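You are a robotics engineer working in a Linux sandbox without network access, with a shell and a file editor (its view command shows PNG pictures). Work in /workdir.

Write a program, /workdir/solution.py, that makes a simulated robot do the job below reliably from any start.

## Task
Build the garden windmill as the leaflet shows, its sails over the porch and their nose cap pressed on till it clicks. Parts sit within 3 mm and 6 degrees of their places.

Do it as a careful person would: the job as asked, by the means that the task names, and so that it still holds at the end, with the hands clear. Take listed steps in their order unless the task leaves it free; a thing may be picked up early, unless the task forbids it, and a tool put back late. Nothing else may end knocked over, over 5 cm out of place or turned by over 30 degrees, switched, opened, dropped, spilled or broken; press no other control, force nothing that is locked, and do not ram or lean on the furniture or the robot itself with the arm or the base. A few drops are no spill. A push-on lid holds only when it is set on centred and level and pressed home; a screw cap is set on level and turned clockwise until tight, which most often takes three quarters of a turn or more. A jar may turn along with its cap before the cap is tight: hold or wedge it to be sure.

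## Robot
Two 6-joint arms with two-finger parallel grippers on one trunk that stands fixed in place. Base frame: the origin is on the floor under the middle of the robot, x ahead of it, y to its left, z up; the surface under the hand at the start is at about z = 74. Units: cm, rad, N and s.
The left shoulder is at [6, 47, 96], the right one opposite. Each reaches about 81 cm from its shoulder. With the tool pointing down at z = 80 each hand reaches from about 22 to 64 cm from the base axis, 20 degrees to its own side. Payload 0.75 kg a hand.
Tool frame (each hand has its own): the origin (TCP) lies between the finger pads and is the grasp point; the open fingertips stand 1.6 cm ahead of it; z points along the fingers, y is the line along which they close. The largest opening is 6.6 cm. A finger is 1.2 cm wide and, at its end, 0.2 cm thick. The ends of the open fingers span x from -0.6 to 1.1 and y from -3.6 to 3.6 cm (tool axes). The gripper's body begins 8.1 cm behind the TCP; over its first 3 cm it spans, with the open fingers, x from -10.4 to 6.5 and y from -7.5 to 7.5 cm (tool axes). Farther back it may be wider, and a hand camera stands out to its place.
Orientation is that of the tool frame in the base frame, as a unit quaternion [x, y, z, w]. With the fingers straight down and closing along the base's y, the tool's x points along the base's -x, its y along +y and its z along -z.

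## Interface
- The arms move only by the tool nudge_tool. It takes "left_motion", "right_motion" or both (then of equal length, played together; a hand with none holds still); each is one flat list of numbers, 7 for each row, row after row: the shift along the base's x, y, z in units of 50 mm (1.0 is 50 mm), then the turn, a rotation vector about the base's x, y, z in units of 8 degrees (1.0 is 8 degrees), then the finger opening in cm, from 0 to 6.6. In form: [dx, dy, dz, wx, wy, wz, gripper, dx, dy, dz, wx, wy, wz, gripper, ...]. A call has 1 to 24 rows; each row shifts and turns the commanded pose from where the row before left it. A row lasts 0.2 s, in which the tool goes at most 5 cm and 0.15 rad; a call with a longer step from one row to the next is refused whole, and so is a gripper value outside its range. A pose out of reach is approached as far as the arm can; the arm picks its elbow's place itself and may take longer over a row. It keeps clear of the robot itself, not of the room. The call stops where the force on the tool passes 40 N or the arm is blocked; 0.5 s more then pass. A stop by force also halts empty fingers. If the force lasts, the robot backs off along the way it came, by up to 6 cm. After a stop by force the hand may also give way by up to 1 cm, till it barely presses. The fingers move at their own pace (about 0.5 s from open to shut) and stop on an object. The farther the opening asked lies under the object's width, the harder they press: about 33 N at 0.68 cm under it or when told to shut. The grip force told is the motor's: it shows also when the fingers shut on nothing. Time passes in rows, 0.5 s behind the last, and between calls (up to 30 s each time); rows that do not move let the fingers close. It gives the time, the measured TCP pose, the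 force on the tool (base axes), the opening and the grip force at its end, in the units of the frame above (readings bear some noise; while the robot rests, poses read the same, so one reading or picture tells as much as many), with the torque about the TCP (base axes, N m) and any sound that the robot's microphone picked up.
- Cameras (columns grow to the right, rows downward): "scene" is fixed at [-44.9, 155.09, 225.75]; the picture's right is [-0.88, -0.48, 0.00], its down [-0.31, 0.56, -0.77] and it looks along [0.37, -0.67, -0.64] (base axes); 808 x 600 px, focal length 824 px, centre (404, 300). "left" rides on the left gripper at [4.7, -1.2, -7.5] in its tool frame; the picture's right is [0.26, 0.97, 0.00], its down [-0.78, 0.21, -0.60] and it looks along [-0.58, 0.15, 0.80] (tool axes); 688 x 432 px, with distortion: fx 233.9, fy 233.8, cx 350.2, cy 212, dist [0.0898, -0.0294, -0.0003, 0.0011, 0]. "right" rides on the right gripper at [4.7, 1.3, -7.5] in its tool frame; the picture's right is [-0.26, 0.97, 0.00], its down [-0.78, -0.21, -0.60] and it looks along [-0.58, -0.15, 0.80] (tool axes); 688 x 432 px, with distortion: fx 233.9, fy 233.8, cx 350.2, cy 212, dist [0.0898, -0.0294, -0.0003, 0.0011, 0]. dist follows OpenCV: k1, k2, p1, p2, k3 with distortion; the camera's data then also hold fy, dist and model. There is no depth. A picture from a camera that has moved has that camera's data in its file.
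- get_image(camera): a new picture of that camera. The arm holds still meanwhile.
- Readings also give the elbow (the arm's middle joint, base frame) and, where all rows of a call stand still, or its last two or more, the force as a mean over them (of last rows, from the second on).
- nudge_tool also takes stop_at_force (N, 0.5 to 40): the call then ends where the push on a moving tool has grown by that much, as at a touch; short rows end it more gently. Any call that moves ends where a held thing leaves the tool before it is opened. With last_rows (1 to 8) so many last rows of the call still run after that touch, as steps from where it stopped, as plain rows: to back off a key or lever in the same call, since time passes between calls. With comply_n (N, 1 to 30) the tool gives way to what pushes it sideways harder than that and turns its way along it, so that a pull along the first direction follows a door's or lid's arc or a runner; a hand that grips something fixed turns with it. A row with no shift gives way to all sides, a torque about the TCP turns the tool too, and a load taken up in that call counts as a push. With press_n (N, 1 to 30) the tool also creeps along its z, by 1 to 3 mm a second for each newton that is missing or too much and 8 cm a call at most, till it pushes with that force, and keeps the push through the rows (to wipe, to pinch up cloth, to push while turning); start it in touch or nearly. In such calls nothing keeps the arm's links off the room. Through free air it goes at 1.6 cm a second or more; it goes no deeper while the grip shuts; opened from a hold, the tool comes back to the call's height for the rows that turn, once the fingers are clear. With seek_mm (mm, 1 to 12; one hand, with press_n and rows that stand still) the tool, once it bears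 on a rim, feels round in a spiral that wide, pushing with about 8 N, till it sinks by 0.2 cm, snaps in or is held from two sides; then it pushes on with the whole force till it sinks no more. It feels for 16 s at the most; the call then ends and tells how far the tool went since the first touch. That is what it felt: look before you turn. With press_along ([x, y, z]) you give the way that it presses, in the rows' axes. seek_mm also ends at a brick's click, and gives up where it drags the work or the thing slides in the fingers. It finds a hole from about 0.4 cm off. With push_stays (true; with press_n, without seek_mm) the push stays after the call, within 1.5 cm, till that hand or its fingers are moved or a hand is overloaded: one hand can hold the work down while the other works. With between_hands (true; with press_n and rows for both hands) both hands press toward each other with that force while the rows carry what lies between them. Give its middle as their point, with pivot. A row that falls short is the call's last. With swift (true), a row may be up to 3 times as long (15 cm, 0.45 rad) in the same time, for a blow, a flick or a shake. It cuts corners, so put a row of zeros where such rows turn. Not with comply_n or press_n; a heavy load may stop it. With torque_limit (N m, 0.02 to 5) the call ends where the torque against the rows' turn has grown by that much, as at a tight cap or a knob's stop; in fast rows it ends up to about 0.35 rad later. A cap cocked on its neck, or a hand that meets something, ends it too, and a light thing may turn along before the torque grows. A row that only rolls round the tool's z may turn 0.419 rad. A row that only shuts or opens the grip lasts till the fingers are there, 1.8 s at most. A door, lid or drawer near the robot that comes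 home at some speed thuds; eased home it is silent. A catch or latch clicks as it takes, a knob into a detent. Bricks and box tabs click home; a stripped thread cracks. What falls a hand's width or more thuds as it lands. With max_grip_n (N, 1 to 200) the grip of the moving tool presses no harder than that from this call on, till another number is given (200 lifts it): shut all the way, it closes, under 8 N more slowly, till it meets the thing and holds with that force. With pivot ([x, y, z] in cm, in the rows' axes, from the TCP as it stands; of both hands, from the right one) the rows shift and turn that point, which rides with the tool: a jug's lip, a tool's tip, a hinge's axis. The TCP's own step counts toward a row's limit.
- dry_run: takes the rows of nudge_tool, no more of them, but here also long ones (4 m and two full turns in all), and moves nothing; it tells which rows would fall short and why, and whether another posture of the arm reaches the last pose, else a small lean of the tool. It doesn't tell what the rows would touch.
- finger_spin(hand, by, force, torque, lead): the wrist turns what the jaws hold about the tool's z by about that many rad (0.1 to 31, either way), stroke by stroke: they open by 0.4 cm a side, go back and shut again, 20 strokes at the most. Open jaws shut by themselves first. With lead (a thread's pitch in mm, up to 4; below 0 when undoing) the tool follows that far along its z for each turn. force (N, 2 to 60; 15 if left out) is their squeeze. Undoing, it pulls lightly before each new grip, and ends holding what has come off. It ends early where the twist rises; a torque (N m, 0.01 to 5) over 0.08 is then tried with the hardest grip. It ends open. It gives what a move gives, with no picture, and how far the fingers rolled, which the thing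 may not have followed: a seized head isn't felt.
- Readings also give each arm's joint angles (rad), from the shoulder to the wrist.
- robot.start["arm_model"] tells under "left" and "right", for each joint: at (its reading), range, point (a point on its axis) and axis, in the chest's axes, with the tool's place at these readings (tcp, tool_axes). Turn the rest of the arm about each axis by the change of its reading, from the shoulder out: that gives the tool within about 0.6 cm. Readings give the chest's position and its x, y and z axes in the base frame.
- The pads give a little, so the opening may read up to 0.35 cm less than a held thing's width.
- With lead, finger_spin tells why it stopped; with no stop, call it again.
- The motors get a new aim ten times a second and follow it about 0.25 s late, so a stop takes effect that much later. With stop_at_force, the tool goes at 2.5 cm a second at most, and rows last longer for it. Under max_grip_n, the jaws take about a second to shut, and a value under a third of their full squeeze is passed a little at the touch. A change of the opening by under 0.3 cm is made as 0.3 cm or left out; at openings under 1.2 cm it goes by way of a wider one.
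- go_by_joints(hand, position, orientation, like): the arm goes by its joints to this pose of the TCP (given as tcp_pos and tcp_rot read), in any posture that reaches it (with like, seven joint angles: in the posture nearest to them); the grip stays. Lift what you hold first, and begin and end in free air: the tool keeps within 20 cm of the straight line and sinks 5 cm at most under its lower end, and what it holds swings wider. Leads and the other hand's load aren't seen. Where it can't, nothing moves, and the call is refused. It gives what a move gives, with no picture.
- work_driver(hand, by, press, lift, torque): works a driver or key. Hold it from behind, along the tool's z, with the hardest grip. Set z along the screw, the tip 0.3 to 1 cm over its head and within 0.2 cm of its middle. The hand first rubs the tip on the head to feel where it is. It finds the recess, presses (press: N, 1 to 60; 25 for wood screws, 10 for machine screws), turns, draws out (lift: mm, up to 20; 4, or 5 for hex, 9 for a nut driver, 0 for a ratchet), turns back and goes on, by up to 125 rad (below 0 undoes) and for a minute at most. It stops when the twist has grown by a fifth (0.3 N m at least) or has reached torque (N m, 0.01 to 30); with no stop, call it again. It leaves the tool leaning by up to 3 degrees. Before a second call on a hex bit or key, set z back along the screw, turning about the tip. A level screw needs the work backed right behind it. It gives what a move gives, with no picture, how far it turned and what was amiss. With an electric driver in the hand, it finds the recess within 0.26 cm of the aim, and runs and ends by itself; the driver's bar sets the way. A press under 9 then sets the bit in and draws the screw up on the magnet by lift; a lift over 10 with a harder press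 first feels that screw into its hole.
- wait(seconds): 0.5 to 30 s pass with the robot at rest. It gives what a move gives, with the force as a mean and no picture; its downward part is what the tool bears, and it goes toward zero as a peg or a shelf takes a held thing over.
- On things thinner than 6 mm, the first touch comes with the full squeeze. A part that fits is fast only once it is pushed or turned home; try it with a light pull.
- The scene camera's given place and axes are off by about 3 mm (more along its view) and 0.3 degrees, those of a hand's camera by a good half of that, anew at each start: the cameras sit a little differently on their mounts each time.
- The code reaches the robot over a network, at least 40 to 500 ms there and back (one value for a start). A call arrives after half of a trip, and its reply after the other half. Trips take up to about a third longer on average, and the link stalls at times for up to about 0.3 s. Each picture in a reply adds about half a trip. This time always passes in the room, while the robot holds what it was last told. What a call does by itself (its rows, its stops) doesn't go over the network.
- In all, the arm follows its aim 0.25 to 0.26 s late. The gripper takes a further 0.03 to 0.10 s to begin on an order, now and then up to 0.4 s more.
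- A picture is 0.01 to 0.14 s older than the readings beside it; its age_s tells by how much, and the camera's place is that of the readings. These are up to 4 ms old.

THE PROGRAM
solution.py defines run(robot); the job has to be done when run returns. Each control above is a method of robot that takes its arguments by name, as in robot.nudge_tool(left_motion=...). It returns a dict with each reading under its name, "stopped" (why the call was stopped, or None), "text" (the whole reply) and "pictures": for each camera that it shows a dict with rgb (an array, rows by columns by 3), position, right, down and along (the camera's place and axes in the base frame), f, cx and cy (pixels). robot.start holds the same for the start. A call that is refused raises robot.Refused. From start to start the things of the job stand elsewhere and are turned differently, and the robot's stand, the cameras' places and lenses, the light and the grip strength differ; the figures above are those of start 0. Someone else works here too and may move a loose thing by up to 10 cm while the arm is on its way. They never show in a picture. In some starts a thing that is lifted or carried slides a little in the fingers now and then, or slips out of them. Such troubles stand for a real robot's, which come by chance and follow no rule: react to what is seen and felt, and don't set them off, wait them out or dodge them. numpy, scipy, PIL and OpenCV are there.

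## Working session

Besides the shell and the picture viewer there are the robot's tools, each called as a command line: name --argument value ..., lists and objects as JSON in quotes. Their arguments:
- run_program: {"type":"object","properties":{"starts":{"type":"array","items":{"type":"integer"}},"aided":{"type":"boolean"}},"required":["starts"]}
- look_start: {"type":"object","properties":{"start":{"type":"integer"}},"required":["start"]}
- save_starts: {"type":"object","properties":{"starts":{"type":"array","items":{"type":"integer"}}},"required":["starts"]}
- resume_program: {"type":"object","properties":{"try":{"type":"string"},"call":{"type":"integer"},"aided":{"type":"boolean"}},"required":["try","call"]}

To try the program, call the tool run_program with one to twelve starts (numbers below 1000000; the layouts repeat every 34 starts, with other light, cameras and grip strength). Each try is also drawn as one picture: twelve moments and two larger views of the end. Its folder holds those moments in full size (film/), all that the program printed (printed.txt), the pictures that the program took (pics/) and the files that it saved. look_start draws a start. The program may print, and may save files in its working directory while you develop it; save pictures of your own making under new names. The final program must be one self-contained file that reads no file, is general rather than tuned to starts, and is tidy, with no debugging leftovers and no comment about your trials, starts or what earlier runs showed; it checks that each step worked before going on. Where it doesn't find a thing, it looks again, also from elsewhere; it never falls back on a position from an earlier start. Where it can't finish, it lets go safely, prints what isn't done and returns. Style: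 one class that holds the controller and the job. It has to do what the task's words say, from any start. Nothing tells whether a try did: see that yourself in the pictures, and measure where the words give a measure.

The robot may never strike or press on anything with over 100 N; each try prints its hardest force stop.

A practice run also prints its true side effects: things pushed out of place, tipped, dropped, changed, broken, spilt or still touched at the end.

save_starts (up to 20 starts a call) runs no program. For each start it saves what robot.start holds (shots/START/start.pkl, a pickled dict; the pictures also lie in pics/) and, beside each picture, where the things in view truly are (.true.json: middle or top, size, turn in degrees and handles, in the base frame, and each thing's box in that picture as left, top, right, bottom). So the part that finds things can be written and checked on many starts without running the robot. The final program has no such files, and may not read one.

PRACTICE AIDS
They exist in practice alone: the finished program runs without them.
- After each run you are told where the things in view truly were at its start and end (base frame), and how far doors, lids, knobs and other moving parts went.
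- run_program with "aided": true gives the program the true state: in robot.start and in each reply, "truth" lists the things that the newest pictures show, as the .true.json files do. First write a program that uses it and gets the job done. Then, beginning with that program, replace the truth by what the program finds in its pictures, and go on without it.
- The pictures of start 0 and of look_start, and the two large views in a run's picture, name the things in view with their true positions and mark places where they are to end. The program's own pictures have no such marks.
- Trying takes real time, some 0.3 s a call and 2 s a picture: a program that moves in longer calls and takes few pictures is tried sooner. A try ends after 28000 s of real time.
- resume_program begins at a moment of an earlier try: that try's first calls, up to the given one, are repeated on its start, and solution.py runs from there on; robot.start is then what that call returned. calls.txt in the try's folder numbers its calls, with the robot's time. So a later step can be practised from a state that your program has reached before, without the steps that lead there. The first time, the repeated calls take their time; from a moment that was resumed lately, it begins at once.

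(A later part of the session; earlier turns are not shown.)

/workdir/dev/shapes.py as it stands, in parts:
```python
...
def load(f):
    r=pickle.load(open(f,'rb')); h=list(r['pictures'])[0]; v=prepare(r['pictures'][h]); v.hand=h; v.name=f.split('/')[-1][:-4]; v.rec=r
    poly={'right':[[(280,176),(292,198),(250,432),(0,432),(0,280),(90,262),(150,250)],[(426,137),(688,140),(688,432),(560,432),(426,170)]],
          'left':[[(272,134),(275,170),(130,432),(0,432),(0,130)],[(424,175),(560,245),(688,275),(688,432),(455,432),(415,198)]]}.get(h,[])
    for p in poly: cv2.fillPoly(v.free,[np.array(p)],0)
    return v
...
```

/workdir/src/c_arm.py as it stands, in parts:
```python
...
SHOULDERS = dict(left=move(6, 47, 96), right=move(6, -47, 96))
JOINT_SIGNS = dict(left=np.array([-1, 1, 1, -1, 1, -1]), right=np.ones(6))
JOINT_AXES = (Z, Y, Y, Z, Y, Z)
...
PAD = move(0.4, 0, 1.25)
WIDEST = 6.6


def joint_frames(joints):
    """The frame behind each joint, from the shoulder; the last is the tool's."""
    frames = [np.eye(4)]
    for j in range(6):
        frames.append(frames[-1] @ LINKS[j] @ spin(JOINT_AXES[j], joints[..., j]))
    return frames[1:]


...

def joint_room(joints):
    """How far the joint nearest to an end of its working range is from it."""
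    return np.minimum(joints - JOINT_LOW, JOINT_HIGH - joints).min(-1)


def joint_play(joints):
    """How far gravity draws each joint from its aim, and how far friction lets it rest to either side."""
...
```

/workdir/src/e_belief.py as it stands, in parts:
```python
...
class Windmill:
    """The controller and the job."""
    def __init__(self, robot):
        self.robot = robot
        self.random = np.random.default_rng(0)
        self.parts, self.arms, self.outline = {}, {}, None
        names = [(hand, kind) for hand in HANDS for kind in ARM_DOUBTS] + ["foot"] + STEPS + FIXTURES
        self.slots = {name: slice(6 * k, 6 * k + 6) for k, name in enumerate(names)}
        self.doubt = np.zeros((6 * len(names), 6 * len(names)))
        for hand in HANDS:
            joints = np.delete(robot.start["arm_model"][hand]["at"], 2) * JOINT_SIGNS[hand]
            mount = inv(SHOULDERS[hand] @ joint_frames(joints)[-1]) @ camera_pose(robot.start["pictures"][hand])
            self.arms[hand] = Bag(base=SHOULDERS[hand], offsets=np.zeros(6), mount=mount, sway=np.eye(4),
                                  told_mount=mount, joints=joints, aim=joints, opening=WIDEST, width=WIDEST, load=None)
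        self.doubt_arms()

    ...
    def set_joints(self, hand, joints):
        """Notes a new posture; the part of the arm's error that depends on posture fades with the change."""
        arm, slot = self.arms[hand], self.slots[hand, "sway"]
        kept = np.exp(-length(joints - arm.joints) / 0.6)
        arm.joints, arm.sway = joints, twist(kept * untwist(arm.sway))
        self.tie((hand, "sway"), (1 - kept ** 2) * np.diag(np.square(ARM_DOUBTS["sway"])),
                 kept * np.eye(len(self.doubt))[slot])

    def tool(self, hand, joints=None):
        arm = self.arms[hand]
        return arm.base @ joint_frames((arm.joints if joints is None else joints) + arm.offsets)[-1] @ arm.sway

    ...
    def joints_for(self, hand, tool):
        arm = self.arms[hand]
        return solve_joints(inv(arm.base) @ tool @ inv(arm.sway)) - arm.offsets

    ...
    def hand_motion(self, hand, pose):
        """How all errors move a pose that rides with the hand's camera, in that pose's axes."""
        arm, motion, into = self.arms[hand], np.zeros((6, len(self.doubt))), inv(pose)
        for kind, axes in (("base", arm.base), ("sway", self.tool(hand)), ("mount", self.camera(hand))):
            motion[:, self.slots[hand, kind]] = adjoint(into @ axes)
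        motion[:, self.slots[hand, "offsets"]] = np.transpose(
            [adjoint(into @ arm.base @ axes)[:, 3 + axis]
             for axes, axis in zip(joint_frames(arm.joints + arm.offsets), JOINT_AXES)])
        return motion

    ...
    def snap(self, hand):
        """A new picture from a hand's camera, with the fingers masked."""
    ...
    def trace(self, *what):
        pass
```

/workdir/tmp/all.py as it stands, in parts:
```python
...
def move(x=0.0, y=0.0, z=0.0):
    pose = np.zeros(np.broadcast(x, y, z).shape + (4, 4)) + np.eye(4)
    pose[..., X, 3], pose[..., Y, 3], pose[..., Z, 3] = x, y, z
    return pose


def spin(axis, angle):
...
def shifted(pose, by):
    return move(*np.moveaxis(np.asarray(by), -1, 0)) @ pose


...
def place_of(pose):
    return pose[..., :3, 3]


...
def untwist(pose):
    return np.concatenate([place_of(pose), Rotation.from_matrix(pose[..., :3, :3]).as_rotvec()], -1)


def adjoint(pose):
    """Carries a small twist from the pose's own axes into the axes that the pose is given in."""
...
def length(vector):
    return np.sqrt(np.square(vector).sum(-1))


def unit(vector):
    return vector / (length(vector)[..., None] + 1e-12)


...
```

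```bash
cd /workdir && cat > src/f_motion.py <<'EOF'
    # ------------------------------------------------------------ moving

    def note(self, reply):
        """Takes in the readings of a reply; the TCP's place refines the rounded joint angles."""
        for hand, arm in self.arms.items():
            joints = np.delete(reply[f"{hand}_joint angles"], 2) * JOINT_SIGNS[hand]
            tcp = place_of(joint_frames(joints)[-1])
            rest = reply[f"{hand}_tcp_pos"] - place_of(SHOULDERS[hand]) - tcp
            self.set_joints(hand, joints + np.linalg.pinv(joint_motion(joints, move(*tcp))[:3]) @ rest)
            arm.width = reply[f"{hand}_grip_width"]
        return reply

    def drive(self, **aims):
        """Sends the aims of one arm's joints, or of both arms', as rows."""
        tracks = {hand: np.vstack([self.arms[hand].aim, rows]) for hand, rows in aims.items()}
        cuts = np.ceil(np.max([strides(track, 4.5, 0.14) for track in tracks.values()], axis=0) + 1e-9)
        times = np.cumsum(np.r_[0, np.repeat(1 / cuts, cuts.astype(int))])
        for first in range(0, len(times) - 1, 24):
            orders = {}
            for hand, track in tracks.items():
                track = resample(track, np.arange(len(track)), times[first:first + 25])
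                shifts, turns = tool_steps(track)
                self.arms[hand].aim = track[-1]
                rows = np.c_[shifts / 5, turns / (8 * DEG), np.full(len(shifts), self.arms[hand].opening)]
                orders[f"{hand}_motion"] = rows.ravel().tolist()
            reply = self.note(self.robot.nudge_tool(**orders))
            if reply["stopped"] or any("out of reach" in key for key in reply):
                for hand in aims:
                    self.arms[hand].aim, self.arms[hand].in_step = self.arms[hand].joints, False
                raise RuntimeError(f"the move was cut short ({reply['stopped'] or 'out of reach'})")
        return reply

    def set_aim(self, hand, aim):
        """Sets the aims of the joints exactly, or by rows where the robot declines that."""
        pose, arm = SHOULDERS[hand] @ joint_frames(aim)[-1], self.arms[hand]
        try:
            reply = self.note(self.robot.go_by_joints(
                hand=hand, position=place_of(pose).tolist(), orientation=Rotation.from_matrix(pose[:3, :3]).as_quat().tolist(),
                like=np.insert(aim * JOINT_SIGNS[hand], 2, 0).tolist()))
        except self.robot.Refused as why:
            self.trace("refused", why)
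            return self.drive(**{hand: [aim]})
        arm.aim, arm.in_step = (arm.joints, False) if reply["stopped"] else (aim, True)
        if reply["stopped"]:
            raise RuntimeError(f"the move was cut short ({reply['stopped']})")
        return reply

    def aims_for(self, hand, joints, ways):
        """The aims that bring the joints there against gravity and friction; a way of 0 leaves a joint at rest."""
        (sag, play), (back, forth) = joint_play(joints), self.arms[hand].trim
        return joints - sag + ways * play + back + (forth - back) * (ways + 1) / 2

    def learn_friction(self, hand, before, ways):
        """Corrects the friction figures of the joints that have just crept to rest in free air."""
        arm = self.arms[hand]
        moved = np.flatnonzero((arm.joints - before) * ways > 0.001)
        miss = arm.aim - self.aims_for(hand, arm.joints, np.sign(ways))
        arm.trim[(ways[moved] > 0).astype(int), moved] += miss[moved]
        arm.trim = np.clip(arm.trim, -MOST_TRIM, MOST_TRIM)

EOF
python - <<'EOF'
import re
p='/workdir/src/c_arm.py'; s=open(p).read()
s=s.replace('''def joint_room(joints):''','''def joint_motion(joints, axes):
    """How each joint moves axes that ride with the tool and are given from the shoulder."""
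    return np.transpose([adjoint(inv(axes) @ frame)[:, 3 + axis] for frame, axis in zip(joint_frames(joints), JOINT_AXES)])


def tool_steps(track):
    """The shifts and turns of the tool from each posture to the next."""
    poses = joint_frames(track)[-1]
    turns = Rotation.from_matrix(poses[1:, :3, :3] @ np.swapaxes(poses[:-1, :3, :3], 1, 2))
    return np.diff(place_of(poses), axis=0), turns.as_rotvec()


def strides(track, shift, turn):
    """How many steps of at most this shift and turn it takes from each posture to the next."""
    shifts, turns = tool_steps(track)
    return np.max([length(shifts) / shift, length(turns) / turn, np.abs(np.diff(track, axis=0)).max(1) / turn], axis=0)


def resample(track, marks, wanted):
    return np.transpose([np.interp(wanted, marks, column) for column in np.transpose(track)])


def joint_room(joints):''')
s=s.replace("WIDEST = 6.6\n","WIDEST = 6.6\nMOST_TRIM = np.array([2, 15, 8, 12, 6, 2]) / 1000\n")
open(p,'w').write(s)
p='/workdir/src/e_belief.py'; s=open(p).read()
s=s.replace('''np.transpose(
            [adjoint(into @ arm.base @ axes)[:, 3 + axis]
             for axes, axis in zip(joint_frames(arm.joints + arm.offsets), JOINT_AXES)])''','joint_motion(arm.joints + arm.offsets, inv(arm.base) @ pose)')
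s=s.replace("told_mount=mount, joints=joints, aim=joints, opening=WIDEST, width=WIDEST, load=None)","told_mount=mount, joints=joints, aim=joints, in_step=False, trim=np.zeros((2, 6)),\n                                  opening=WIDEST, width=WIDEST, load=None)")
open(p,'w').write(s)
EOF
cat > dev/mk.sh <<'EOF'
#!/bin/sh
# mk.sh [extra files]: solution.py = src + extras
cd /workdir && cat src/*.py "$@" > solution.py && python -c "import ast;ast.parse(open('/workdir/solution.py').read())"
EOF
chmod +x dev/mk.sh
cat > tmp/exp.py <<'EOF'

def run(robot):
    import pickle
    w=Windmill(robot); rng=np.random.default_rng(1); log=[]
    w.set_aim('left',np.array([0,0,1.5,0,1.5,0])); h='right'; arm=w.arms[h]
    w.set_aim(h,np.array([0,0,1.5,0,1.5,0]))
    for i,(p,head,pitch,roll,axis) in enumerate((((40,-5,96),50,0,0,-UP),((44,0,100),80,30,0,-UP),((42,-3,100),80,90,90,np.array([.17,.98,0])),((42,-3,100),80,60,0,np.array([.17,.98,0])))):
        T=move(*p)@spin(Z,head*DEG)@spin(Y,np.pi-pitch*DEG)@spin(Z,roll*DEG)
        for mode in (0,1,2):
          for rep in range(3):
            goal=shifted(T,rng.normal(size=3)*.3)
            def rec(k,g): 
                e=untwist(inv(g@PAD)@w.tool(h)@PAD); d=g[:3,:3]@e[:3]; a=d@axis
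                log.append((i,mode,rep,k,length(d-a*axis),a,length(e[3:]),arm.aim.copy(),arm.joints.copy(),arm.trim.copy()))
            def send(q,ways):
                b=arm.joints; aim=w.aims_for(h,q,ways)
                if mode==0: w.set_aim(h,aim)
                elif mode==1: w.set_aim(h,w.aims_for(h,b,0*ways)); w.set_aim(h,aim)
                else: w.drive(**{h:[w.aims_for(h,b,0*ways),w.aims_for(h,b,.7*ways),aim]})
                w.learn_friction(h,b,ways)
            q0=w.joints_for(h,shifted(goal,-2*axis)); w.set_aim(h,w.aims_for(h,q0,np.sign(q0-arm.joints)))
            q=w.joints_for(h,goal); send(q,np.sign(q-arm.joints)); rec(0,goal)
            for k in range(1,4):
                e=untwist(inv(w.tool(h)@PAD)@goal@PAD); J=joint_motion(arm.joints,inv(arm.base)@w.tool(h)@PAD)
                a=goal[:3,:3].T@axis; Wt=np.zeros((6,6)); Wt[:3,:3]=np.eye(3)-.97*np.outer(a,a); Wt[3:,3:]=np.eye(3)*2
                dq=np.zeros(6); u=[0,3,4,5]; dq[u]=np.linalg.lstsq(np.vstack([Wt@J[:,u],np.eye(4)*2]),np.r_[Wt@e,0,0,0,0],rcond=None)[0]
                send(arm.joints+dq,np.clip(dq/.0004,-1,1)); rec(k,goal)
            g=shifted(w.tool(h),.3*axis); q=w.joints_for(h,g); send(q,np.clip((q-arm.joints)/.0004,-1,1)); rec(4,g)
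            g=shifted(w.tool(h),.6*axis); q=w.joints_for(h,g); send(q,np.clip((q-arm.joints)/.0004,-1,1)); rec(5,g)
        a=w.tool(h); w.snap(h); print(untwist(inv(a)@w.tool(h)).round(4))
    pickle.dump(log,open('log.pkl','wb'))
EOF
dev/mk.sh tmp/exp.py
```

```text
(no output)
```

run_program --starts '[1]'

```text
start 1: the program ran to its end; ended at 301 s after 330 calls; force stops 0; side effects: none; picture: runs/020_start1/film.png
truly, at the start (base frame, cm): windmill foot middle [55.8, 0.1, 77.6], turned 19.0 degrees; porch middle [30.0, 15.6, 75.9], turned -60.0 degrees; stage deck middle [51.9, 18.2, 75.6], turned -78.0 degrees; white railing middle [27.3, 7.6, 76.6], turned -74.0 degrees; white railing middle [29.2, 0.9, 76.6], turned -74.0 degrees; white railing middle [30.5, 8.5, 76.6], turned -74.0 degrees; white railing middle [32.5, 1.8, 76.6], turned -74.0 degrees; white railing middle [33.8, 9.5, 76.6], turned -74.0 degrees; white railing middle [35.7, 2.8, 76.6], turned -74.0 degrees; white railing middle [37.1, 10.4, 76.6], turned -74.0 degrees; white railing middle [39.0, 3.7, 76.6], turned -74.0 degrees; large thatched storey middle [65.1, 34.3, 76.9], turned -14.0 degrees; medium thatched storey middle [36.1, 39.5, 76.8], turned -1.0 degrees; small thatched storey middle [24.9, 34.8, 76.7], turned 41.0 degrees; green cap floor middle [37.3, -17.3, 75.3], turned 94.0 degrees; windshaft middle [46.5, -43.3, 80.0], turned -86.0 degrees
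truly, at the end (base frame, cm): windmill foot middle [55.8, 0.1, 77.6], turned 19.0 degrees; porch middle [30.0, 15.6, 75.9], turned -60.0 degrees; stage deck middle [51.9, 18.2, 75.6], turned -78.0 degrees; white railing middle [27.3, 7.6, 76.6], turned -74.0 degrees; white railing middle [29.2, 0.9, 76.6], turned -74.0 degrees; white railing middle [30.5, 8.5, 76.6], turned -74.0 degrees; white railing middle [32.5, 1.8, 76.6], turned -74.0 degrees; white railing middle [33.8, 9.5, 76.6], turned -74.0 degrees; white railing middle [35.7, 2.8, 76.6], turned -74.0 degrees; white railing middle [37.1, 10.4, 76.6], turned -74.0 degrees; white railing middle [39.0, 3.7, 76.6], turned -74.0 degrees; large thatched storey middle [65.1, 34.3, 76.9], turned -14.0 degrees; medium thatched storey middle [36.1, 39.5, 76.8], turned -1.0 degrees; small thatched storey middle [24.9, 34.8, 76.7], turned 41.0 degrees; green cap floor middle [37.3, -17.3, 75.3], turned 94.0 degrees; windshaft middle [46.5, -43.3, 80.0], turned -86.0 degrees
[ 0.007   0.0147  0.0267 -0.0006  0.0008 -0.001 ]
[ 0.0313  0.0367 -0.0187 -0.0025  0.0006 -0.0005]
[ 0.018   0.0061  0.0268  0.0011 -0.0002  0.0005]
[-0.0107 -0.0089  0.0058 -0.0001 -0.0002 -0.0009]
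```

```bash
cd /workdir && cat > tmp/p.py <<'EOF'
import pickle,numpy as np,glob
np.set_printoptions(precision=2,suppress=True,linewidth=200)
L=pickle.load(open(sorted(glob.glob('runs/*/log.pkl'))[-1],'rb'))
E=np.array([l[4:7] for l in L]).reshape(4,3,3,6,3)
for m in range(3):
    print('mode',m)
    for i in range(4): print(' ',*[(E[i,m,r,:,0]*10).round(1) for r in range(3)],' along',(E[i,m,2,:,1]*10).round(1))
print(L[-1][-1]*1000)
s=pickle.load(open('shots/1/start.pkl','rb')); print(s['arm_model']['right']); print(s['pictures']['right']['position'],s['pictures']['right']['right'])
EOF
python tmp/p.py
```

```text
mode 0
  [0.9 1.3 0.7 1.8 0.3 0.5] [0.8 0.9 0.9 0.9 1.  0.2] [0.6 0.7 1.  1.5 1.9 0.4]  along [-0.1  0.9  0.5  0.8  2.5 -2.3]
  [0.8 0.7 0.7 0.7 0.3 0.4] [0.5 1.  0.4 0.4 2.  0.5] [0.1 0.9 1.6 1.8 1.8 3. ]  along [-0.7 -0.5  0.1 -0.   1.1  5.1]
  [2.6 0.7 0.3 0.3 1.1 1.1] [0.2 0.8 0.6 0.6 0.4 1.5] [1.3 3.  0.8 0.3 1.3 1. ]  along [-0.6 -0.1  1.   1.3  0.2 -0.7]
  [1.1 0.5 0.7 0.7 0.8 0.2] [0.5 0.5 0.4 0.1 0.2 1. ] [0.5 1.6 1.1 0.5 0.5 0.9]  along [-0.2  0.4  2.1  1.1 -0.6 -0.1]
mode 1
  [0.8 0.9 0.9 0.8 0.8 0.5] [0.6 0.6 0.7 0.5 1.  0.2] [0.6 0.4 0.4 0.4 0.6 1. ]  along [-2.9 -2.1 -2.1 -2.1  0.5 -0.6]
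  [0.4 0.2 0.8 0.8 0.2 0.6] [0.4 0.6 1.  1.7 1.3 0.6] [0.6 0.7 1.6 1.5 1.1 1.1]  along [-0.6 -0.7 -1.1 -0.8  1.5  0.5]
  [0.5 1.1 0.5 0.3 0.7 0.3] [0.4 1.  1.  1.  1.4 1.6] [1.9 0.5 1.1 0.3 1.5 0.9]  along [ 0.  -0.6 -0.5  0.2  0.1  0.3]
  [0.7 1.  1.1 0.9 0.8 1.2] [0.3 0.8 0.8 0.7 0.5 0.3] [0.2 0.9 0.6 0.8 1.2 1.8]  along [-0.4 -0.6 -0.6 -0.9  1.4  0.3]
mode 2
  [0.3 0.7 0.7 0.7 0.1 0.7] [0.6 0.6 1.  2.1 2.3 1.1] [1.  0.8 0.7 0.7 1.7 1.2]  along [ 2.   2.5  2.5  2.5  3.3 -1.9]
  [1.3 1.3 0.8 0.7 0.2 0.2] [1.6 0.6 0.2 0.2 0.8 0.3] [0.9 0.9 1.  1.2 0.3 0.8]  along [-1.3 -0.4 -0.5 -0.4  2.3  2.6]
  [2.2 1.2 0.8 0.8 0.7 1.4] [1.7 0.5 1.4 1.6 1.3 1.9] [1.  0.9 0.9 0.5 0.9 2.5]  along [ 1.7  2.   2.   1.5 -1.   0.7]
  [0.3 1.3 1.  1.4 2.  1.2] [0.1 1.4 1.5 0.3 0.8 1. ] [0.7 1.3 1.4 0.7 2.  1.8]  along [-1.   0.2  0.3  1.2  0.5  0.3]
[[ 2.    5.86  4.26  4.33  3.97 -0.39]
 [ 0.39 -5.28 -8.    1.27 -6.   -2.  ]]
{'at': [0.88837, 0.20071, 0.0, 1.33116, 0.00052, 1.62193, 0.88837], 'range': [[-3.05433, 3.05433], [-1.81514, 1.22173], [0.0, 0.0], [0.03491, 3.10669], [-3.05433, 3.05433], [-1.8326, 2.19911], [-3.05433, 3.05433]], 'point': [[6.0, -47.0, -4.8], [6.0, -47.0, 0.0], [6.0, -47.0, 0.0], [13.45, -37.83, 28.21], [26.06, -22.32, 28.99], [32.36, -14.57, 29.38], [32.27, -14.66, 18.91]], 'axis': [[0.0, 0.0, 1.0], [-0.776, 0.6307, 0.0], [0.0, 0.0, 0.0], [-0.776, 0.6307, 0.0], [0.6302, 0.7754, 0.039], [-0.776, 0.6307, 0.0004], [-0.008, -0.0091, -0.9999]], 'slides': [False, False, False, False, False, False, False], 'tcp': [32.21, -14.75, 9.41], 'tool_axes': [[-1.0, 0.0009, 0.0072], [0.0008, 1.0, -0.0092], [-0.0072, -0.0091, -0.9999]]}
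[ 27.62 -13.43 112.88] [ 0.26  0.97 -0.01]
```

```bash
cd /workdir && python - <<'EOF'
import pickle
s=pickle.load(open('shots/1/start.pkl','rb')); p=s['pictures']['right']; print([list(map(float,p[k])) for k in('position','right','down','along')])
p='tmp/exp.py'; s=open(p).read()
a=s.index("                if mode==0:"); b=s.index("            q0=")
s=s[:a]+'''                rest=aim.copy(); rest[1]=w.aims_for(h,q,0*ways)[1]; sw=np.array([0,.008,0,0,0,0])
                if mode==0: w.set_aim(h,aim); w.set_aim(h,rest+sw); w.set_aim(h,rest-sw)
                elif mode==1: w.drive(**{h:[(arm.aim+aim)/2,aim,aim,rest+sw,rest-sw,rest]})
                else: w.drive(**{h:[(arm.aim+aim)/2,aim,aim,rest+sw,rest-sw,rest+sw,rest-sw,rest+sw,rest-sw,rest]})
                j=arm.joints; w.note(robot.wait(seconds=1))
                log2.append((i,mode,b,q,ways,j,arm.joints))
'''+s[b:]
s=s.replace("log=[]","log=[]; log2=[]")+"    pickle.dump(log2,open('log2.pkl','wb'))\n"
open(p,'w').write(s)
EOF
dev/mk.sh tmp/exp.py
```

```text
[[27.62, -13.43, 112.88], [0.258, 0.9661, -0.0115], [0.7801, -0.2013, 0.5923], [0.5699, -0.1618, -0.8057]]
```

run_program --starts '[1]'

```text
start 1: the program ran to its end; ended at 869 s after 618 calls; force stops 0; side effects: none; picture: runs/021_start1/film.png
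truly, at the start (base frame, cm): windmill foot middle [55.8, 0.1, 77.6], turned 19.0 degrees; porch middle [30.0, 15.6, 75.9], turned -60.0 degrees; stage deck middle [51.9, 18.2, 75.6], turned -78.0 degrees; white railing middle [27.3, 7.6, 76.6], turned -74.0 degrees; white railing middle [29.2, 0.9, 76.6], turned -74.0 degrees; white railing middle [30.5, 8.5, 76.6], turned -74.0 degrees; white railing middle [32.5, 1.8, 76.6], turned -74.0 degrees; white railing middle [33.8, 9.5, 76.6], turned -74.0 degrees; white railing middle [35.7, 2.8, 76.6], turned -74.0 degrees; white railing middle [37.1, 10.4, 76.6], turned -74.0 degrees; white railing middle [39.0, 3.7, 76.6], turned -74.0 degrees; large thatched storey middle [65.1, 34.3, 76.9], turned -14.0 degrees; medium thatched storey middle [36.1, 39.5, 76.8], turned -1.0 degrees; small thatched storey middle [24.9, 34.8, 76.7], turned 41.0 degrees; green cap floor middle [37.3, -17.3, 75.3], turned 94.0 degrees; windshaft middle [46.5, -43.3, 80.0], turned -86.0 degrees
truly, at the end (base frame, cm): windmill foot middle [55.8, 0.1, 77.6], turned 19.0 degrees; porch middle [30.0, 15.6, 75.9], turned -60.0 degrees; stage deck middle [51.9, 18.2, 75.6], turned -78.0 degrees; white railing middle [27.3, 7.6, 76.6], turned -74.0 degrees; white railing middle [29.2, 0.9, 76.6], turned -74.0 degrees; white railing middle [30.5, 8.5, 76.6], turned -74.0 degrees; white railing middle [32.5, 1.8, 76.6], turned -74.0 degrees; white railing middle [33.8, 9.5, 76.6], turned -74.0 degrees; white railing middle [35.7, 2.8, 76.6], turned -74.0 degrees; white railing middle [37.1, 10.4, 76.6], turned -74.0 degrees; white railing middle [39.0, 3.7, 76.6], turned -74.0 degrees; large thatched storey middle [65.1, 34.3, 76.9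], turned -14.0 degrees; medium thatched storey middle [36.1, 39.5, 76.8], turned -1.0 degrees; small thatched storey middle [24.9, 34.8, 76.7], turned 41.0 degrees; green cap floor middle [37.3, -17.3, 75.3], turned 94.0 degrees; windshaft middle [46.5, -43.3, 80.0], turned -86.0 degrees
[ 0.0303  0.0249 -0.0194 -0.001   0.0003 -0.0013]
[ 0.0095  0.0277  0.0395 -0.0015  0.0002  0.0008]
[-0.0264  0.0232 -0.0115  0.0001 -0.0022 -0.0019]
[-0.0014 -0.0059  0.0172  0.0002 -0.0004  0.0005]
```

```bash
cd /workdir && cat > tmp/p.py <<'EOF'
import pickle,numpy as np,glob
np.set_printoptions(precision=1,suppress=True,linewidth=200)
L=pickle.load(open(sorted(glob.glob('runs/*/log.pkl'))[-1],'rb'))
E=np.array([l[4:7] for l in L]).reshape(4,3,3,6,3)
for m in range(3):
    print('mode',m)
    for i in range(4): print(' ',*[(E[i,m,r,:,0]*10).round(1) for r in range(3)],' along',(E[i,m,2,:,1]*10).round(1))
L=pickle.load(open(sorted(glob.glob('runs/*/log2.pkl'))[-1],'rb'))
for i,mode,b,q,ways,j,j2 in L[21:35]+L[63+42:63+49]: print(i,mode,'want',(q-b)*1000,'err',(j-q)*1000,'creep',(j2-j)*1000)
EOF
python tmp/p.py
```

```text
mode 0
  [2.3 0.9 2.1 1.5 0.9 0.6] [0.9 0.6 1.4 1.7 0.6 1.5] [1.3 0.4 1.6 0.4 0.8 0.7]  along [-0.7 -1.1 -1.3 -1.9  1.2  1.6]
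  [1.7 0.7 1.8 0.9 1.6 1.4] [1.8 2.8 1.9 1.8 1.5 0.3] [1.7 2.  2.6 2.5 0.3 1.4]  along [ 0.9  0.1  1.2 -0.3  1.3  3.3]
  [0.3 1.2 1.  1.3 0.2 0.3] [0.1 2.3 1.4 1.5 0.7 0.4] [0.8 2.4 1.7 2.7 0.3 0.5]  along [ 1.   1.5 -0.3  1.1  0.8  1. ]
  [0.5 1.5 2.2 1.4 0.9 0.3] [1.5 1.2 1.6 1.9 0.8 2. ] [0.4 0.7 1.  1.9 0.9 1.5]  along [0.9 1.6 0.6 0.  0.9 1. ]
mode 1
  [0.7 1.3 0.7 0.4 1.7 0.4] [1.4 1.3 1.3 1.4 0.6 0.3] [0.6 1.9 1.2 1.5 0.9 0.6]  along [ 0.3 -1.2 -2.1 -2.7  3.3 -0.5]
  [3.  2.4 0.8 1.9 0.2 1.5] [2.7 2.4 1.8 1.6 1.5 1.1] [0.9 0.9 2.2 1.7 1.5 0.3]  along [ 0.5 -1.3 -0.2 -0.4  2.   0.9]
  [0.8 1.7 1.  1.  0.8 0.5] [2.  1.  2.1 2.1 0.7 1.5] [1.4 1.1 1.4 2.  1.  1.6]  along [ 1.  -0.1  0.6 -0.4  1.   1.4]
  [1.8 1.5 1.  1.9 0.9 2.1] [0.8 2.2 2.6 1.4 1.6 0.3] [0.2 0.8 2.2 1.9 0.5 0.3]  along [ 0.9 -0.6 -0.9  0.9  0.5  0.8]
mode 2
  [1.5 1.4 2.5 2.  1.1 1.3] [1.1 0.7 1.  1.2 0.9 1.2] [3.3 2.4 2.9 1.7 1.8 0.9]  along [-0.2 -0.7  0.3  1.4  3.   2.1]
  [1.  1.8 0.4 0.8 0.5 0.8] [1.  1.8 0.9 2.5 1.3 1.5] [1.6 0.8 0.4 2.1 0.2 1. ]  along [1.5 2.5 3.5 0.2 1.7 3.2]
  [2.8 2.  2.1 1.5 0.7 3.2] [2.2 1.6 0.8 2.1 0.4 1.8] [2.1 0.9 1.1 1.4 2.2 1.2]  along [1.9 2.9 2.  2.4 0.8 1. ]
  [2.  1.7 1.5 2.3 1.1 1.6] [1.3 0.7 2.5 1.7 0.5 2.1] [2.2 3.  1.7 2.4 0.5 1.2]  along [1.2 1.7 0.  0.3 0.8 0.6]
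0 1 want [-0.2  0.   0.   0.6 -3.2 -2.1] err [ 0.1  0.2 -1.7  1.3  0.4 -2.9] creep [0. 0. 0. 0. 0. 0.]
0 1 want [ -0.   -0.8  11.5   0.  -10.7   0. ] err [-0.3 -1.6  5.8 -3.1 -0.8 -0. ] creep [-0.2 -0.2  0.  -0.1  2.2  0. ]
0 1 want [  0.   -0.9  21.7   0.  -20.8   0.1] err [ 0.1  0.4  5.6 -2.  -5.7 -0.1] creep [-0.   0.2  0.   0.  -0.   0. ]
0 1 want [ -2.   -5.1  80.2   3.  -73.9   1.2] err [-0.7 -1.8  6.7  0.1 -2.   3.8] creep [-0.1 -0.2 -0.7 -0.   2.4  0. ]
0 1 want [ 0.8  0.   0.  -0.2 -6.1 -1.9] err [ 2.9  0.4 -0.1 -2.5 -4.2 -3.1] creep [-0.   0.5 -0.9  0.   0.9  0. ]
0 1 want [-2.3  0.   0.   1.1  4.1  0.9] err [-0.3 -1.  -0.2 -1.7  6.2  1.1] creep [-0.1  0.1 -0.1 -0.  -0.2  0. ]
0 1 want [ 0.4  0.   0.   1.7 -5.5 -0.1] err [ 2.3  0.4 -1.3 -0.1 -2.1  0.1] creep [0. 0. 0. 0. 0. 0.]
0 1 want [ -0.   -0.3  10.5   0.  -10.2   0. ] err [-0.4  0.9 -0.9 -0.1 -2.6 -0. ] creep [ 0.  -0.2  0.3  0.   0.4  0. ]
0 1 want [  0.   -0.   20.1  -0.  -20.    0. ] err [-0.4 -1.2 -0.8 -0.1 -0.1 -0. ] creep [0. 0. 0. 0. 0. 0.]
0 1 want [ -1.7  -7.5  78.7   1.4 -71.1  -1.8] err [-1.1 -2.4  5.4  1.9 -3.2  0.8] creep [ 0.   0.1 -0.1  0.   0.8  0. ]
0 1 want [ 0.6  0.   0.  -0.9 -2.5 -0.6] err [ 1.1  0.3 -5.8 -2.8 -3.5 -5.4] creep [0. 0. 0. 0. 0. 0.]
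0 1 want [-0.5  0.   0.   1.3  9.   2.7] err [-0.7 -0.2 -2.4 -1.3  6.8  3.3] creep [0. 0. 0. 0. 0. 0.]
0 1 want [ 0.8  0.   0.   1.  -4.5 -0.3] err [ 1.7 -0.5 -1.4  0.8 -2.6 -3.7] creep [ 0.1  0.1 -0.2  0.  -0.2  0. ]
0 1 want [  0.   -0.7  11.2  -0.  -10.6  -0. ] err [-0.3  0.7  9.8 -2.1 -6.6  0. ] creep [0. 0. 0. 0. 0. 0.]
1 2 want [-0.7  0.   0.   0.4 -0.8 -0.2] err [-4.6 -0.4 -7.   3.8  4.  -0.8] creep [ 0.   0.2 -1.8 -0.   2.1  0. ]
1 2 want [ 0.   0.2  9.6  1.5 -9.3 -3.4] err [-0.  -0.7  6.6  1.5 -6.3 -2.6] creep [ 0.1  0.5 -0.7 -1.9  1.2  0. ]
1 2 want [ -0.    1.   18.3   3.1 -18.3  -6.8] err [-0.   3.2  4.7  5.9 -2.4 -8.2] creep [0. 0. 0. 0. 0. 0.]
2 0 want [ 37.2  35.9 -60.7  23.3 -34.2   8.4] err [ 2.5  1.7 -4.   1.6 -2.7  5.6] creep [ 0.4 -0.5 -0.  -0.1 -1.7  0. ]
2 0 want [-0.6  0.   0.  -1.8 -0.3 -1.8] err [-1.4 -0.9  1.2 -5.4 -4.1  1.8] creep [ 0.2 -0.2 -0.2 -1.   0.1 -2. ]
2 0 want [-0.2  0.   0.   3.3  4.6  0.1] err [-0.7  0.7 -0.8 -2.2  6.   5.9] creep [ 0.1 -0.1  0.2 -0.1  0.1  0. ]
2 0 want [-0.9  0.   0.  -1.1 -3.3 -2.1] err [-1.7  0.  -0.4 -5.7 -3.9  0.1] creep [0. 0. 0. 0. 0. 0.]
```

```bash
cd /workdir && cat > tmp/exp.py <<'EOF'

def run(robot):
    import pickle
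    w=Windmill(robot); log=[]
    w.set_aim('left',np.array([0,0,1.5,0,1.5,0])); h='right'; arm=w.arms[h]
    q=np.array([.5,.3,1.2,0.2,1.4,0]); w.set_aim(h,q)
    def rec(k,r):
        r2=robot.wait(seconds=2)
        log.append((k,arm.aim.copy(),np.delete(r[h+'_joint angles'],2),np.delete(r2[h+'_joint angles'],2),{a:b for a,b in r2.items() if a!='pictures'},r['time']))
    for mode in (0,1):
        go=(lambda a: w.set_aim(h,a)) if mode==0 else (lambda a: w.drive(**{h:[a]}))
        c=w.aims_for(h,arm.joints,np.zeros(6)); rec(('c',mode),w.set_aim(h,c))
        for j,st in ((0,.001),(4,.003),(5,.003)):
            for k in range(12): c=c+np.eye(6)[j]*st; rec((j,mode),go(c))
        for k in range(6): rec(('same',mode),go(c))
        for k in range(8): rec(('wig',mode),go(c+np.eye(6)[1]*.008*(-1)**k))
    pickle.dump(log,open('log.pkl','wb'))
EOF
dev/mk.sh tmp/exp.py
```

```text
(no output)
```

run_program --starts '[1]'

```text
start 1: the program ran to its end; ended at 346 s after 206 calls; force stops 0; side effects: none; picture: runs/022_start1/film.png
truly, at the start (base frame, cm): windmill foot middle [55.8, 0.1, 77.6], turned 19.0 degrees; porch middle [30.0, 15.6, 75.9], turned -60.0 degrees; stage deck middle [51.9, 18.2, 75.6], turned -78.0 degrees; white railing middle [27.3, 7.6, 76.6], turned -74.0 degrees; white railing middle [29.2, 0.9, 76.6], turned -74.0 degrees; white railing middle [30.5, 8.5, 76.6], turned -74.0 degrees; white railing middle [32.5, 1.8, 76.6], turned -74.0 degrees; white railing middle [33.8, 9.5, 76.6], turned -74.0 degrees; white railing middle [35.7, 2.8, 76.6], turned -74.0 degrees; white railing middle [37.1, 10.4, 76.6], turned -74.0 degrees; white railing middle [39.0, 3.7, 76.6], turned -74.0 degrees; large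 thatched storey middle [65.1, 34.3, 76.9], turned -14.0 degrees; medium thatched storey middle [36.1, 39.5, 76.8], turned -1.0 degrees; small thatched storey middle [24.9, 34.8, 76.7], turned 41.0 degrees; green cap floor middle [37.3, -17.3, 75.3], turned 94.0 degrees; windshaft middle [46.5, -43.3, 80.0], turned -86.0 degrees
truly, at the end (base frame, cm): windmill foot middle [55.8, 0.1, 77.6], turned 19.0 degrees; porch middle [30.0, 15.6, 75.9], turned -60.0 degrees; stage deck middle [51.9, 18.2, 75.6], turned -78.0 degrees; white railing middle [27.3, 7.6, 76.6], turned -74.0 degrees; white railing middle [29.2, 0.9, 76.6], turned -74.0 degrees; white railing middle [30.5, 8.5, 76.6], turned -74.0 degrees; white railing middle [32.5, 1.8, 76.6], turned -74.0 degrees; white railing middle [33.8, 9.5, 76.6], turned -74.0 degrees; white railing middle [35.7, 2.8, 76.6], turned -74.0 degrees; white railing middle [37.1, 10.4, 76.6], turned -74.0 degrees; white railing middle [39.0, 3.7, 76.6], turned -74.0 degrees; large thatched storey middle [65.1, 34.3, 76.9], turned -14.0 degrees; medium thatched storey middle [36.1, 39.5, 76.8], turned -1.0 degrees; small thatched storey middle [24.9, 34.8, 76.7], turned 41.0 degrees; green cap floor middle [37.3, -17.3, 75.3], turned 94.0 degrees; windshaft middle [46.5, -43.3, 80.0], turned -86.0 degrees
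```

```bash
cd /workdir && cat > tmp/p.py <<'EOF'
import pickle,numpy as np,glob
np.set_printoptions(precision=2,suppress=True,linewidth=200)
L=pickle.load(open(sorted(glob.glob('runs/*/log.pkl'))[-1],'rb'))
print(L[3][4]['text'][-420:])
for k,aim,q,q2,r,t in L:
    if k[0]=='c': a0,q0=aim,q2
    print(*k,*((q2-q0)*1000).round().astype(int),'|',*r['right_wrist_force'],'|',*r['right_moment'],'*' if np.abs(q-q2).max()>0 else '')
EOF
python tmp/p.py
```

```text
 -20.07, 105.35]
right_tcp_rot: [-0.239, 0.96, 0.123, 0.081]
right_wrist_force: [0.8, -0.9, -0.6]
right_mean force: [0.12, -0.22, -1.1]
right_moment: [0.03, -0.1, -0.02]
right_grip_width: 6.59
right_gripper_force: 0.2
right_joint angles: [0.503, 0.304, 0.0, 1.213, 0.197, 1.405, 0.003]
right_elbow: [18.89, -39.9, 122.8]
chest position: [0.02, 0.01, 96.02]
chest axes: [[1.0, 0.0, 0.0], [0.0, 1.0, 0.0], [0.0, 0.0, 1.0]]
c 0 0 0 0 0 0 0 | 0.4 0.3 -0.4 | 0.0 -0.14 -0.05 
0 0 0 0 0 0 0 0 | 3.4 2.4 1.6 | -0.01 -0.06 0.01 
0 0 0 0 0 0 0 0 | -0.1 -0.4 -1.3 | -0.01 -0.1 -0.01 
0 0 0 0 0 0 0 0 | 0.8 -0.9 -0.6 | 0.03 -0.1 -0.02 
0 0 1 0 0 0 0 0 | 2.2 2.0 1.0 | 0.03 -0.06 0.03 
0 0 1 0 0 0 0 0 | 3.0 0.8 0.1 | 0.0 -0.07 0.02 
0 0 3 0 0 0 0 4 | 2.8 0.6 1.1 | 0.0 -0.02 0.03 
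0 0 7 0 0 -3 0 2 | 3.9 1.8 1.5 | -0.01 0.17 0.01 
0 0 8 1 0 -3 0 2 | 1.7 0.2 -0.6 | 0.07 0.04 0.01 
0 0 8 1 0 -3 0 2 | 2.0 1.5 0.3 | 0.02 0.03 0.0 
0 0 10 1 0 -3 0 2 | 1.3 0.8 -0.6 | 0.04 0.06 0.0 
0 0 10 1 -2 -3 0 2 | 1.9 0.0 0.1 | 0.01 0.09 0.04 
0 0 10 1 -2 -3 0 2 | 2.1 1.2 -0.2 | 0.0 0.1 0.03 
4 0 12 1 0 -3 0 2 | 5.4 3.0 3.0 | -0.08 0.0 -0.01 
4 0 12 1 0 -3 0 2 | 5.4 3.1 1.9 | -0.08 0.01 -0.01 
4 0 12 1 -2 -5 9 2 | 0.6 0.7 -1.0 | 0.12 -0.12 -0.01 *
4 0 12 1 0 -5 9 4 | 4.4 2.1 1.9 | 0.06 0.02 0.01 *
4 0 12 1 0 -5 16 6 | 0.7 0.4 -1.3 | 0.14 -0.12 0.0 *
4 0 12 1 0 -5 16 6 | 0.8 0.2 -1.1 | 0.13 -0.14 -0.01 
4 0 14 1 0 -5 16 6 | 4.4 1.9 1.4 | 0.07 -0.03 0.0 
4 0 14 1 2 -7 26 7 | -3.0 -1.6 -3.1 | 0.13 -0.09 0.02 
4 0 14 1 2 -7 26 7 | -1.6 -1.5 -3.2 | 0.12 -0.1 0.01 
4 0 14 0 2 -5 28 4 | 1.6 0.3 -0.6 | 0.0 -0.16 -0.09 *
4 0 14 0 2 -5 28 4 | 1.4 0.3 -0.3 | -0.01 -0.19 -0.06 
4 0 14 0 2 -5 28 2 | 6.7 4.0 3.8 | -0.03 -0.06 -0.04 
5 0 14 1 2 -5 38 4 | -2.3 -0.2 -2.8 | 0.11 -0.1 -0.04 
5 0 14 1 2 -5 38 4 | -2.2 -0.8 -2.1 | 0.15 -0.1 0.0 
5 0 14 0 2 -3 33 9 | 6.8 3.4 3.8 | -0.15 0.08 0.05 
5 0 14 0 2 -3 33 9 | 6.8 4.0 4.0 | -0.11 0.14 0.03 
5 0 14 0 2 -3 33 16 | 2.5 1.2 0.3 | 0.02 -0.08 0.0 
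5 0 14 0 2 -3 33 16 | 3.0 1.1 0.7 | 0.02 -0.07 0.02 
5 0 14 0 2 -3 33 23 | 2.4 0.9 -0.4 | 0.02 -0.03 0.0 *
5 0 14 0 2 -3 33 23 | 1.8 1.5 -0.1 | 0.03 -0.07 0.01 
5 0 14 0 2 -3 33 23 | 2.3 0.8 -0.6 | 0.04 -0.07 -0.01 
5 0 14 0 2 -3 33 28 | 2.8 1.1 0.2 | 0.04 -0.1 -0.01 
5 0 14 0 2 -3 33 28 | 2.4 1.0 0.9 | 0.07 -0.13 0.01 
5 0 14 0 2 -3 33 35 | 1.8 0.7 -0.3 | 0.05 -0.07 -0.01 
same 0 14 0 2 -3 33 35 | 2.0 0.8 0.5 | 0.02 -0.08 0.02 
same 0 14 0 2 -3 33 35 | 1.5 1.5 -0.4 | 0.08 -0.09 0.01 
same 0 14 0 2 -3 33 35 | 2.1 1.3 0.3 | 0.04 -0.07 0.0 
same 0 14 0 2 -3 33 35 | 2.6 1.0 0.2 | 0.01 -0.11 0.01 
same 0 14 0 2 -3 33 35 | 1.6 2.0 0.6 | 0.03 -0.06 0.01 
same 0 14 0 2 -3 33 35 | 2.4 0.9 -0.3 | 0.01 -0.08 0.02 
wig 0 12 0 2 -3 35 35 | -1.7 -1.2 -2.2 | 0.11 -0.09 0.0 
wig 0 14 0 2 -3 37 35 | 3.8 1.5 -0.8 | 0.02 0.05 0.03 
wig 0 12 0 2 -3 37 35 | -5.0 -2.1 -3.3 | 0.17 -0.11 -0.02 
wig 0 14 0 2 -3 38 35 | 4.3 1.8 -0.3 | -0.03 0.07 0.01 
wig 0 14 0 2 -3 37 35 | 3.3 2.0 2.8 | -0.11 0.09 0.02 
wig 0 14 0 2 -3 40 35 | 4.5 2.5 0.1 | -0.01 0.2 0.03 
wig 0 14 0 2 -3 35 35 | 3.2 1.1 1.9 | -0.06 0.08 0.0 
wig 0 14 0 2 -3 37 35 | 2.6 1.5 -1.4 | 0.05 -0.05 -0.01 
c 1 0 0 0 0 0 0 | -2.4 -0.9 -3.0 | 0.0 -0.15 0.01 *
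0 1 0 0 0 0 0 0 | -1.1 0.2 -2.0 | 0.0 -0.11 -0.04 
0 1 0 0 0 0 0 2 | -2.7 -2.2 -3.3 | 0.06 -0.13 0.0 
0 1 0 0 0 0 0 2 | -3.3 -1.5 -2.6 | -0.01 -0.12 -0.02 
0 1 0 0 0 0 0 2 | 1.9 0.2 -0.1 | -0.01 -0.07 0.0 
0 1 1 0 0 0 3 2 | -1.0 -0.8 -1.6 | -0.01 -0.15 -0.03 
0 1 1 0 0 0 5 2 | -3.1 -2.4 -3.7 | 0.03 -0.14 -0.07 
0 1 1 0 0 0 5 2 | -2.9 -1.7 -3.7 | 0.01 -0.14 -0.04 
0 1 5 0 0 0 5 2 | -0.8 -0.4 -2.7 | -0.01 -0.08 0.0 
0 1 5 0 0 0 5 2 | -0.6 -0.9 -1.5 | 0.0 -0.08 -0.02 
0 1 7 0 0 0 5 2 | 4.0 1.4 0.4 | -0.08 0.12 0.09 *
0 1 7 0 0 0 5 2 | 1.6 1.6 0.8 | -0.14 0.13 0.05 
0 1 8 1 0 0 5 2 | 1.0 0.3 -0.3 | -0.06 0.12 0.02 
4 1 8 1 0 0 5 2 | 1.3 1.2 -0.6 | -0.07 0.1 0.02 
4 1 8 0 0 2 9 0 | -3.2 -2.3 -3.2 | 0.03 -0.15 -0.1 
4 1 8 0 0 2 9 -1 | 4.3 2.4 1.4 | -0.1 0.09 0.01 
4 1 8 0 0 2 9 -1 | 7.5 4.2 3.5 | -0.14 0.11 0.01 
4 1 8 0 0 2 9 -1 | 2.7 1.1 0.0 | 0.07 -0.18 -0.04 
4 1 8 1 0 0 21 0 | -3.0 -1.9 -4.3 | 0.11 -0.13 0.0 *
4 1 8 0 0 0 21 0 | -0.1 -1.2 -1.0 | 0.05 0.0 0.03 
4 1 10 1 0 0 21 2 | 1.6 0.6 -0.6 | 0.03 0.01 -0.02 
4 1 10 0 0 2 24 -3 | 0.0 -0.3 -0.9 | 0.03 -0.16 -0.03 
4 1 10 0 0 2 24 -3 | 1.5 0.3 -1.1 | 0.02 -0.13 0.0 
4 1 10 0 0 2 35 -3 | -3.2 -0.8 -3.2 | 0.15 -0.11 -0.04 
4 1 10 0 0 2 35 -3 | 1.5 -0.5 -0.6 | 0.11 -0.11 -0.01 
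5 1 10 0 0 2 35 -3 | 0.8 0.5 -1.2 | 0.13 -0.09 -0.01 
5 1 10 0 0 2 35 4 | 1.4 0.6 -0.3 | 0.05 -0.13 -0.05 
5 1 10 0 0 2 35 4 | 1.8 1.2 -1.1 | 0.04 -0.11 -0.03 
5 1 10 0 0 2 38 4 | -2.0 -1.6 -3.6 | 0.05 -0.11 0.01 
5 1 10 0 0 2 40 11 | -4.8 -3.1 -4.6 | 0.07 -0.13 -0.01 
5 1 10 0 0 2 40 11 | -4.4 -2.8 -4.3 | 0.06 -0.16 0.0 
5 1 10 0 0 2 40 11 | -4.6 -2.8 -4.5 | 0.07 -0.11 -0.03 
5 1 10 0 0 -2 38 20 | -3.3 -2.1 -3.2 | 0.11 -0.04 0.0 *
5 1 10 0 0 -2 38 23 | -1.4 -1.7 -3.0 | 0.08 0.0 0.0 
5 1 10 0 0 0 35 27 | 4.0 3.0 1.3 | -0.13 0.1 0.04 
5 1 10 0 0 0 35 27 | 4.9 2.7 2.3 | -0.13 0.1 0.05 
5 1 10 0 0 0 35 34 | 1.2 1.3 -1.7 | 0.07 -0.09 0.02 
same 1 10 0 0 0 35 34 | 1.4 0.1 0.1 | 0.08 -0.09 0.01 
same 1 10 0 0 0 35 34 | 2.0 0.5 -0.8 | 0.05 -0.1 0.02 
same 1 10 0 0 0 35 34 | 1.6 1.1 -1.7 | 0.09 -0.14 -0.02 
same 1 10 0 0 0 35 34 | 0.9 1.2 0.0 | 0.04 -0.11 -0.01 
same 1 10 0 0 0 35 34 | 0.5 1.8 -0.3 | 0.05 -0.1 -0.02 
same 1 10 0 0 0 35 34 | 1.7 0.3 -0.8 | 0.05 -0.13 -0.02 
wig 1 10 0 7 0 33 34 | -1.0 -0.9 -0.5 | 0.08 -0.1 -0.05 *
wig 1 10 0 5 -2 38 34 | 2.4 1.5 -1.4 | -0.11 0.1 0.02 
wig 1 10 0 3 -2 38 34 | -6.5 -2.8 -4.0 | 0.02 -0.15 -0.05 *
wig 1 10 0 1 -2 35 34 | 7.3 3.9 2.5 | -0.14 0.12 -0.01 
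wig 1 10 0 1 0 31 34 | 1.0 0.7 0.6 | 0.11 -0.1 0.02 *
wig 1 10 0 1 0 37 34 | 7.1 3.6 2.0 | -0.05 0.14 0.04 
wig 1 10 0 1 0 37 34 | 3.1 1.7 1.9 | -0.1 0.13 0.02 
wig 1 10 0 1 0 37 34 | 1.6 1.1 -2.2 | 0.1 -0.08 -0.01 
```

```bash
cd /workdir
cat > tmp/exp.py <<'EOF'

def run(robot):
    import pickle
    w=Windmill(robot); rng=np.random.default_rng(1); log=[]
    w.set_aim('left',np.array([0,0,1.5,0,1.5,0])); h='right'; arm=w.arms[h]
    w.set_aim(h,np.array([0,0,1.5,0,1.5,0]))
    for i,(p,head,pitch,roll,axis) in enumerate((((42,-7,86),50,0,0,-UP),((44,0,100),80,30,0,-UP),((42,-3,100),80,90,90,np.array([.17,.98,0])),((42,-3,100),80,60,0,np.array([.17,.98,0])))):
        T=move(*p)@spin(Z,head*DEG)@spin(Y,np.pi-pitch*DEG)@spin(Z,roll*DEG)
        for mode,(back,side,rows) in enumerate(((.5,0,0),(.5,.01,0),(1.5,0,0),(1.5,.01,0),(.5,0,1),(.5,.01,2),(.7,0,4))):
          for rep in range(10):
            goal=shifted(T,rng.normal(size=3)*.07); q=w.joints_for(h,goal); q0=w.joints_for(h,shifted(goal,-back*axis))
            d=np.sign(w.joints_for(h,T)-w.joints_for(h,shifted(T,-axis))+1e-9); q0=q-d*np.maximum(np.abs(q-q0),side)
            for t in (q0,q):
                ways=np.clip((t-arm.joints)/.001,-1,1)
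                if rows==0: w.set_aim(h,w.aims_for(h,t,ways))
                else: w.drive(**{h:[w.aims_for(h,arm.joints+(t-arm.joints)*(k+1)/rows,ways) for k in range(rows)]})
            e=place_of(w.tool(h)@PAD)-place_of(goal@PAD); a=unit(np.cross(axis,(.6,.75,0) if axis[2] else UP))
            log.append(np.r_[e@a,e@np.cross(axis,a),e@axis,arm.joints-q])
    pickle.dump(log,open('log.pkl','wb'))
EOF
dev/mk.sh tmp/exp.py
```

```text
(no output)
```

run_program --starts '[1]'

```text
start 1: the program ran to its end; ended at 534 s after 562 calls; force stops 0; side effects: none; picture: runs/023_start1/film.png
truly, at the start (base frame, cm): windmill foot middle [55.8, 0.1, 77.6], turned 19.0 degrees; porch middle [30.0, 15.6, 75.9], turned -60.0 degrees; stage deck middle [51.9, 18.2, 75.6], turned -78.0 degrees; white railing middle [27.3, 7.6, 76.6], turned -74.0 degrees; white railing middle [29.2, 0.9, 76.6], turned -74.0 degrees; white railing middle [30.5, 8.5, 76.6], turned -74.0 degrees; white railing middle [32.5, 1.8, 76.6], turned -74.0 degrees; white railing middle [33.8, 9.5, 76.6], turned -74.0 degrees; white railing middle [35.7, 2.8, 76.6], turned -74.0 degrees; white railing middle [37.1, 10.4, 76.6], turned -74.0 degrees; white railing middle [39.0, 3.7, 76.6], turned -74.0 degrees; large thatched storey middle [65.1, 34.3, 76.9], turned -14.0 degrees; medium thatched storey middle [36.1, 39.5, 76.8], turned -1.0 degrees; small thatched storey middle [24.9, 34.8, 76.7], turned 41.0 degrees; green cap floor middle [37.3, -17.3, 75.3], turned 94.0 degrees; windshaft middle [46.5, -43.3, 80.0], turned -86.0 degrees
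truly, at the end (base frame, cm): windmill foot middle [55.8, 0.1, 77.6], turned 19.0 degrees; porch middle [30.0, 15.6, 75.9], turned -60.0 degrees; stage deck middle [51.9, 18.2, 75.6], turned -78.0 degrees; white railing middle [27.3, 7.6, 76.6], turned -74.0 degrees; white railing middle [29.2, 0.9, 76.6], turned -74.0 degrees; white railing middle [30.5, 8.5, 76.6], turned -74.0 degrees; white railing middle [32.5, 1.8, 76.6], turned -74.0 degrees; white railing middle [33.8, 9.5, 76.6], turned -74.0 degrees; white railing middle [35.7, 2.8, 76.6], turned -74.0 degrees; white railing middle [37.1, 10.4, 76.6], turned -74.0 degrees; white railing middle [39.0, 3.7, 76.6], turned -74.0 degrees; large thatched storey middle [65.1, 34.3, 76.9], turned -14.0 degrees; medium thatched storey middle [36.1, 39.5, 76.8], turned -1.0 degrees; small thatched storey middle [24.9, 34.8, 76.7], turned 41.0 degrees; green cap floor middle [37.3, -17.3, 75.3], turned 94.0 degrees; windshaft middle [46.5, -43.3, 80.0], turned -86.0 degrees
```

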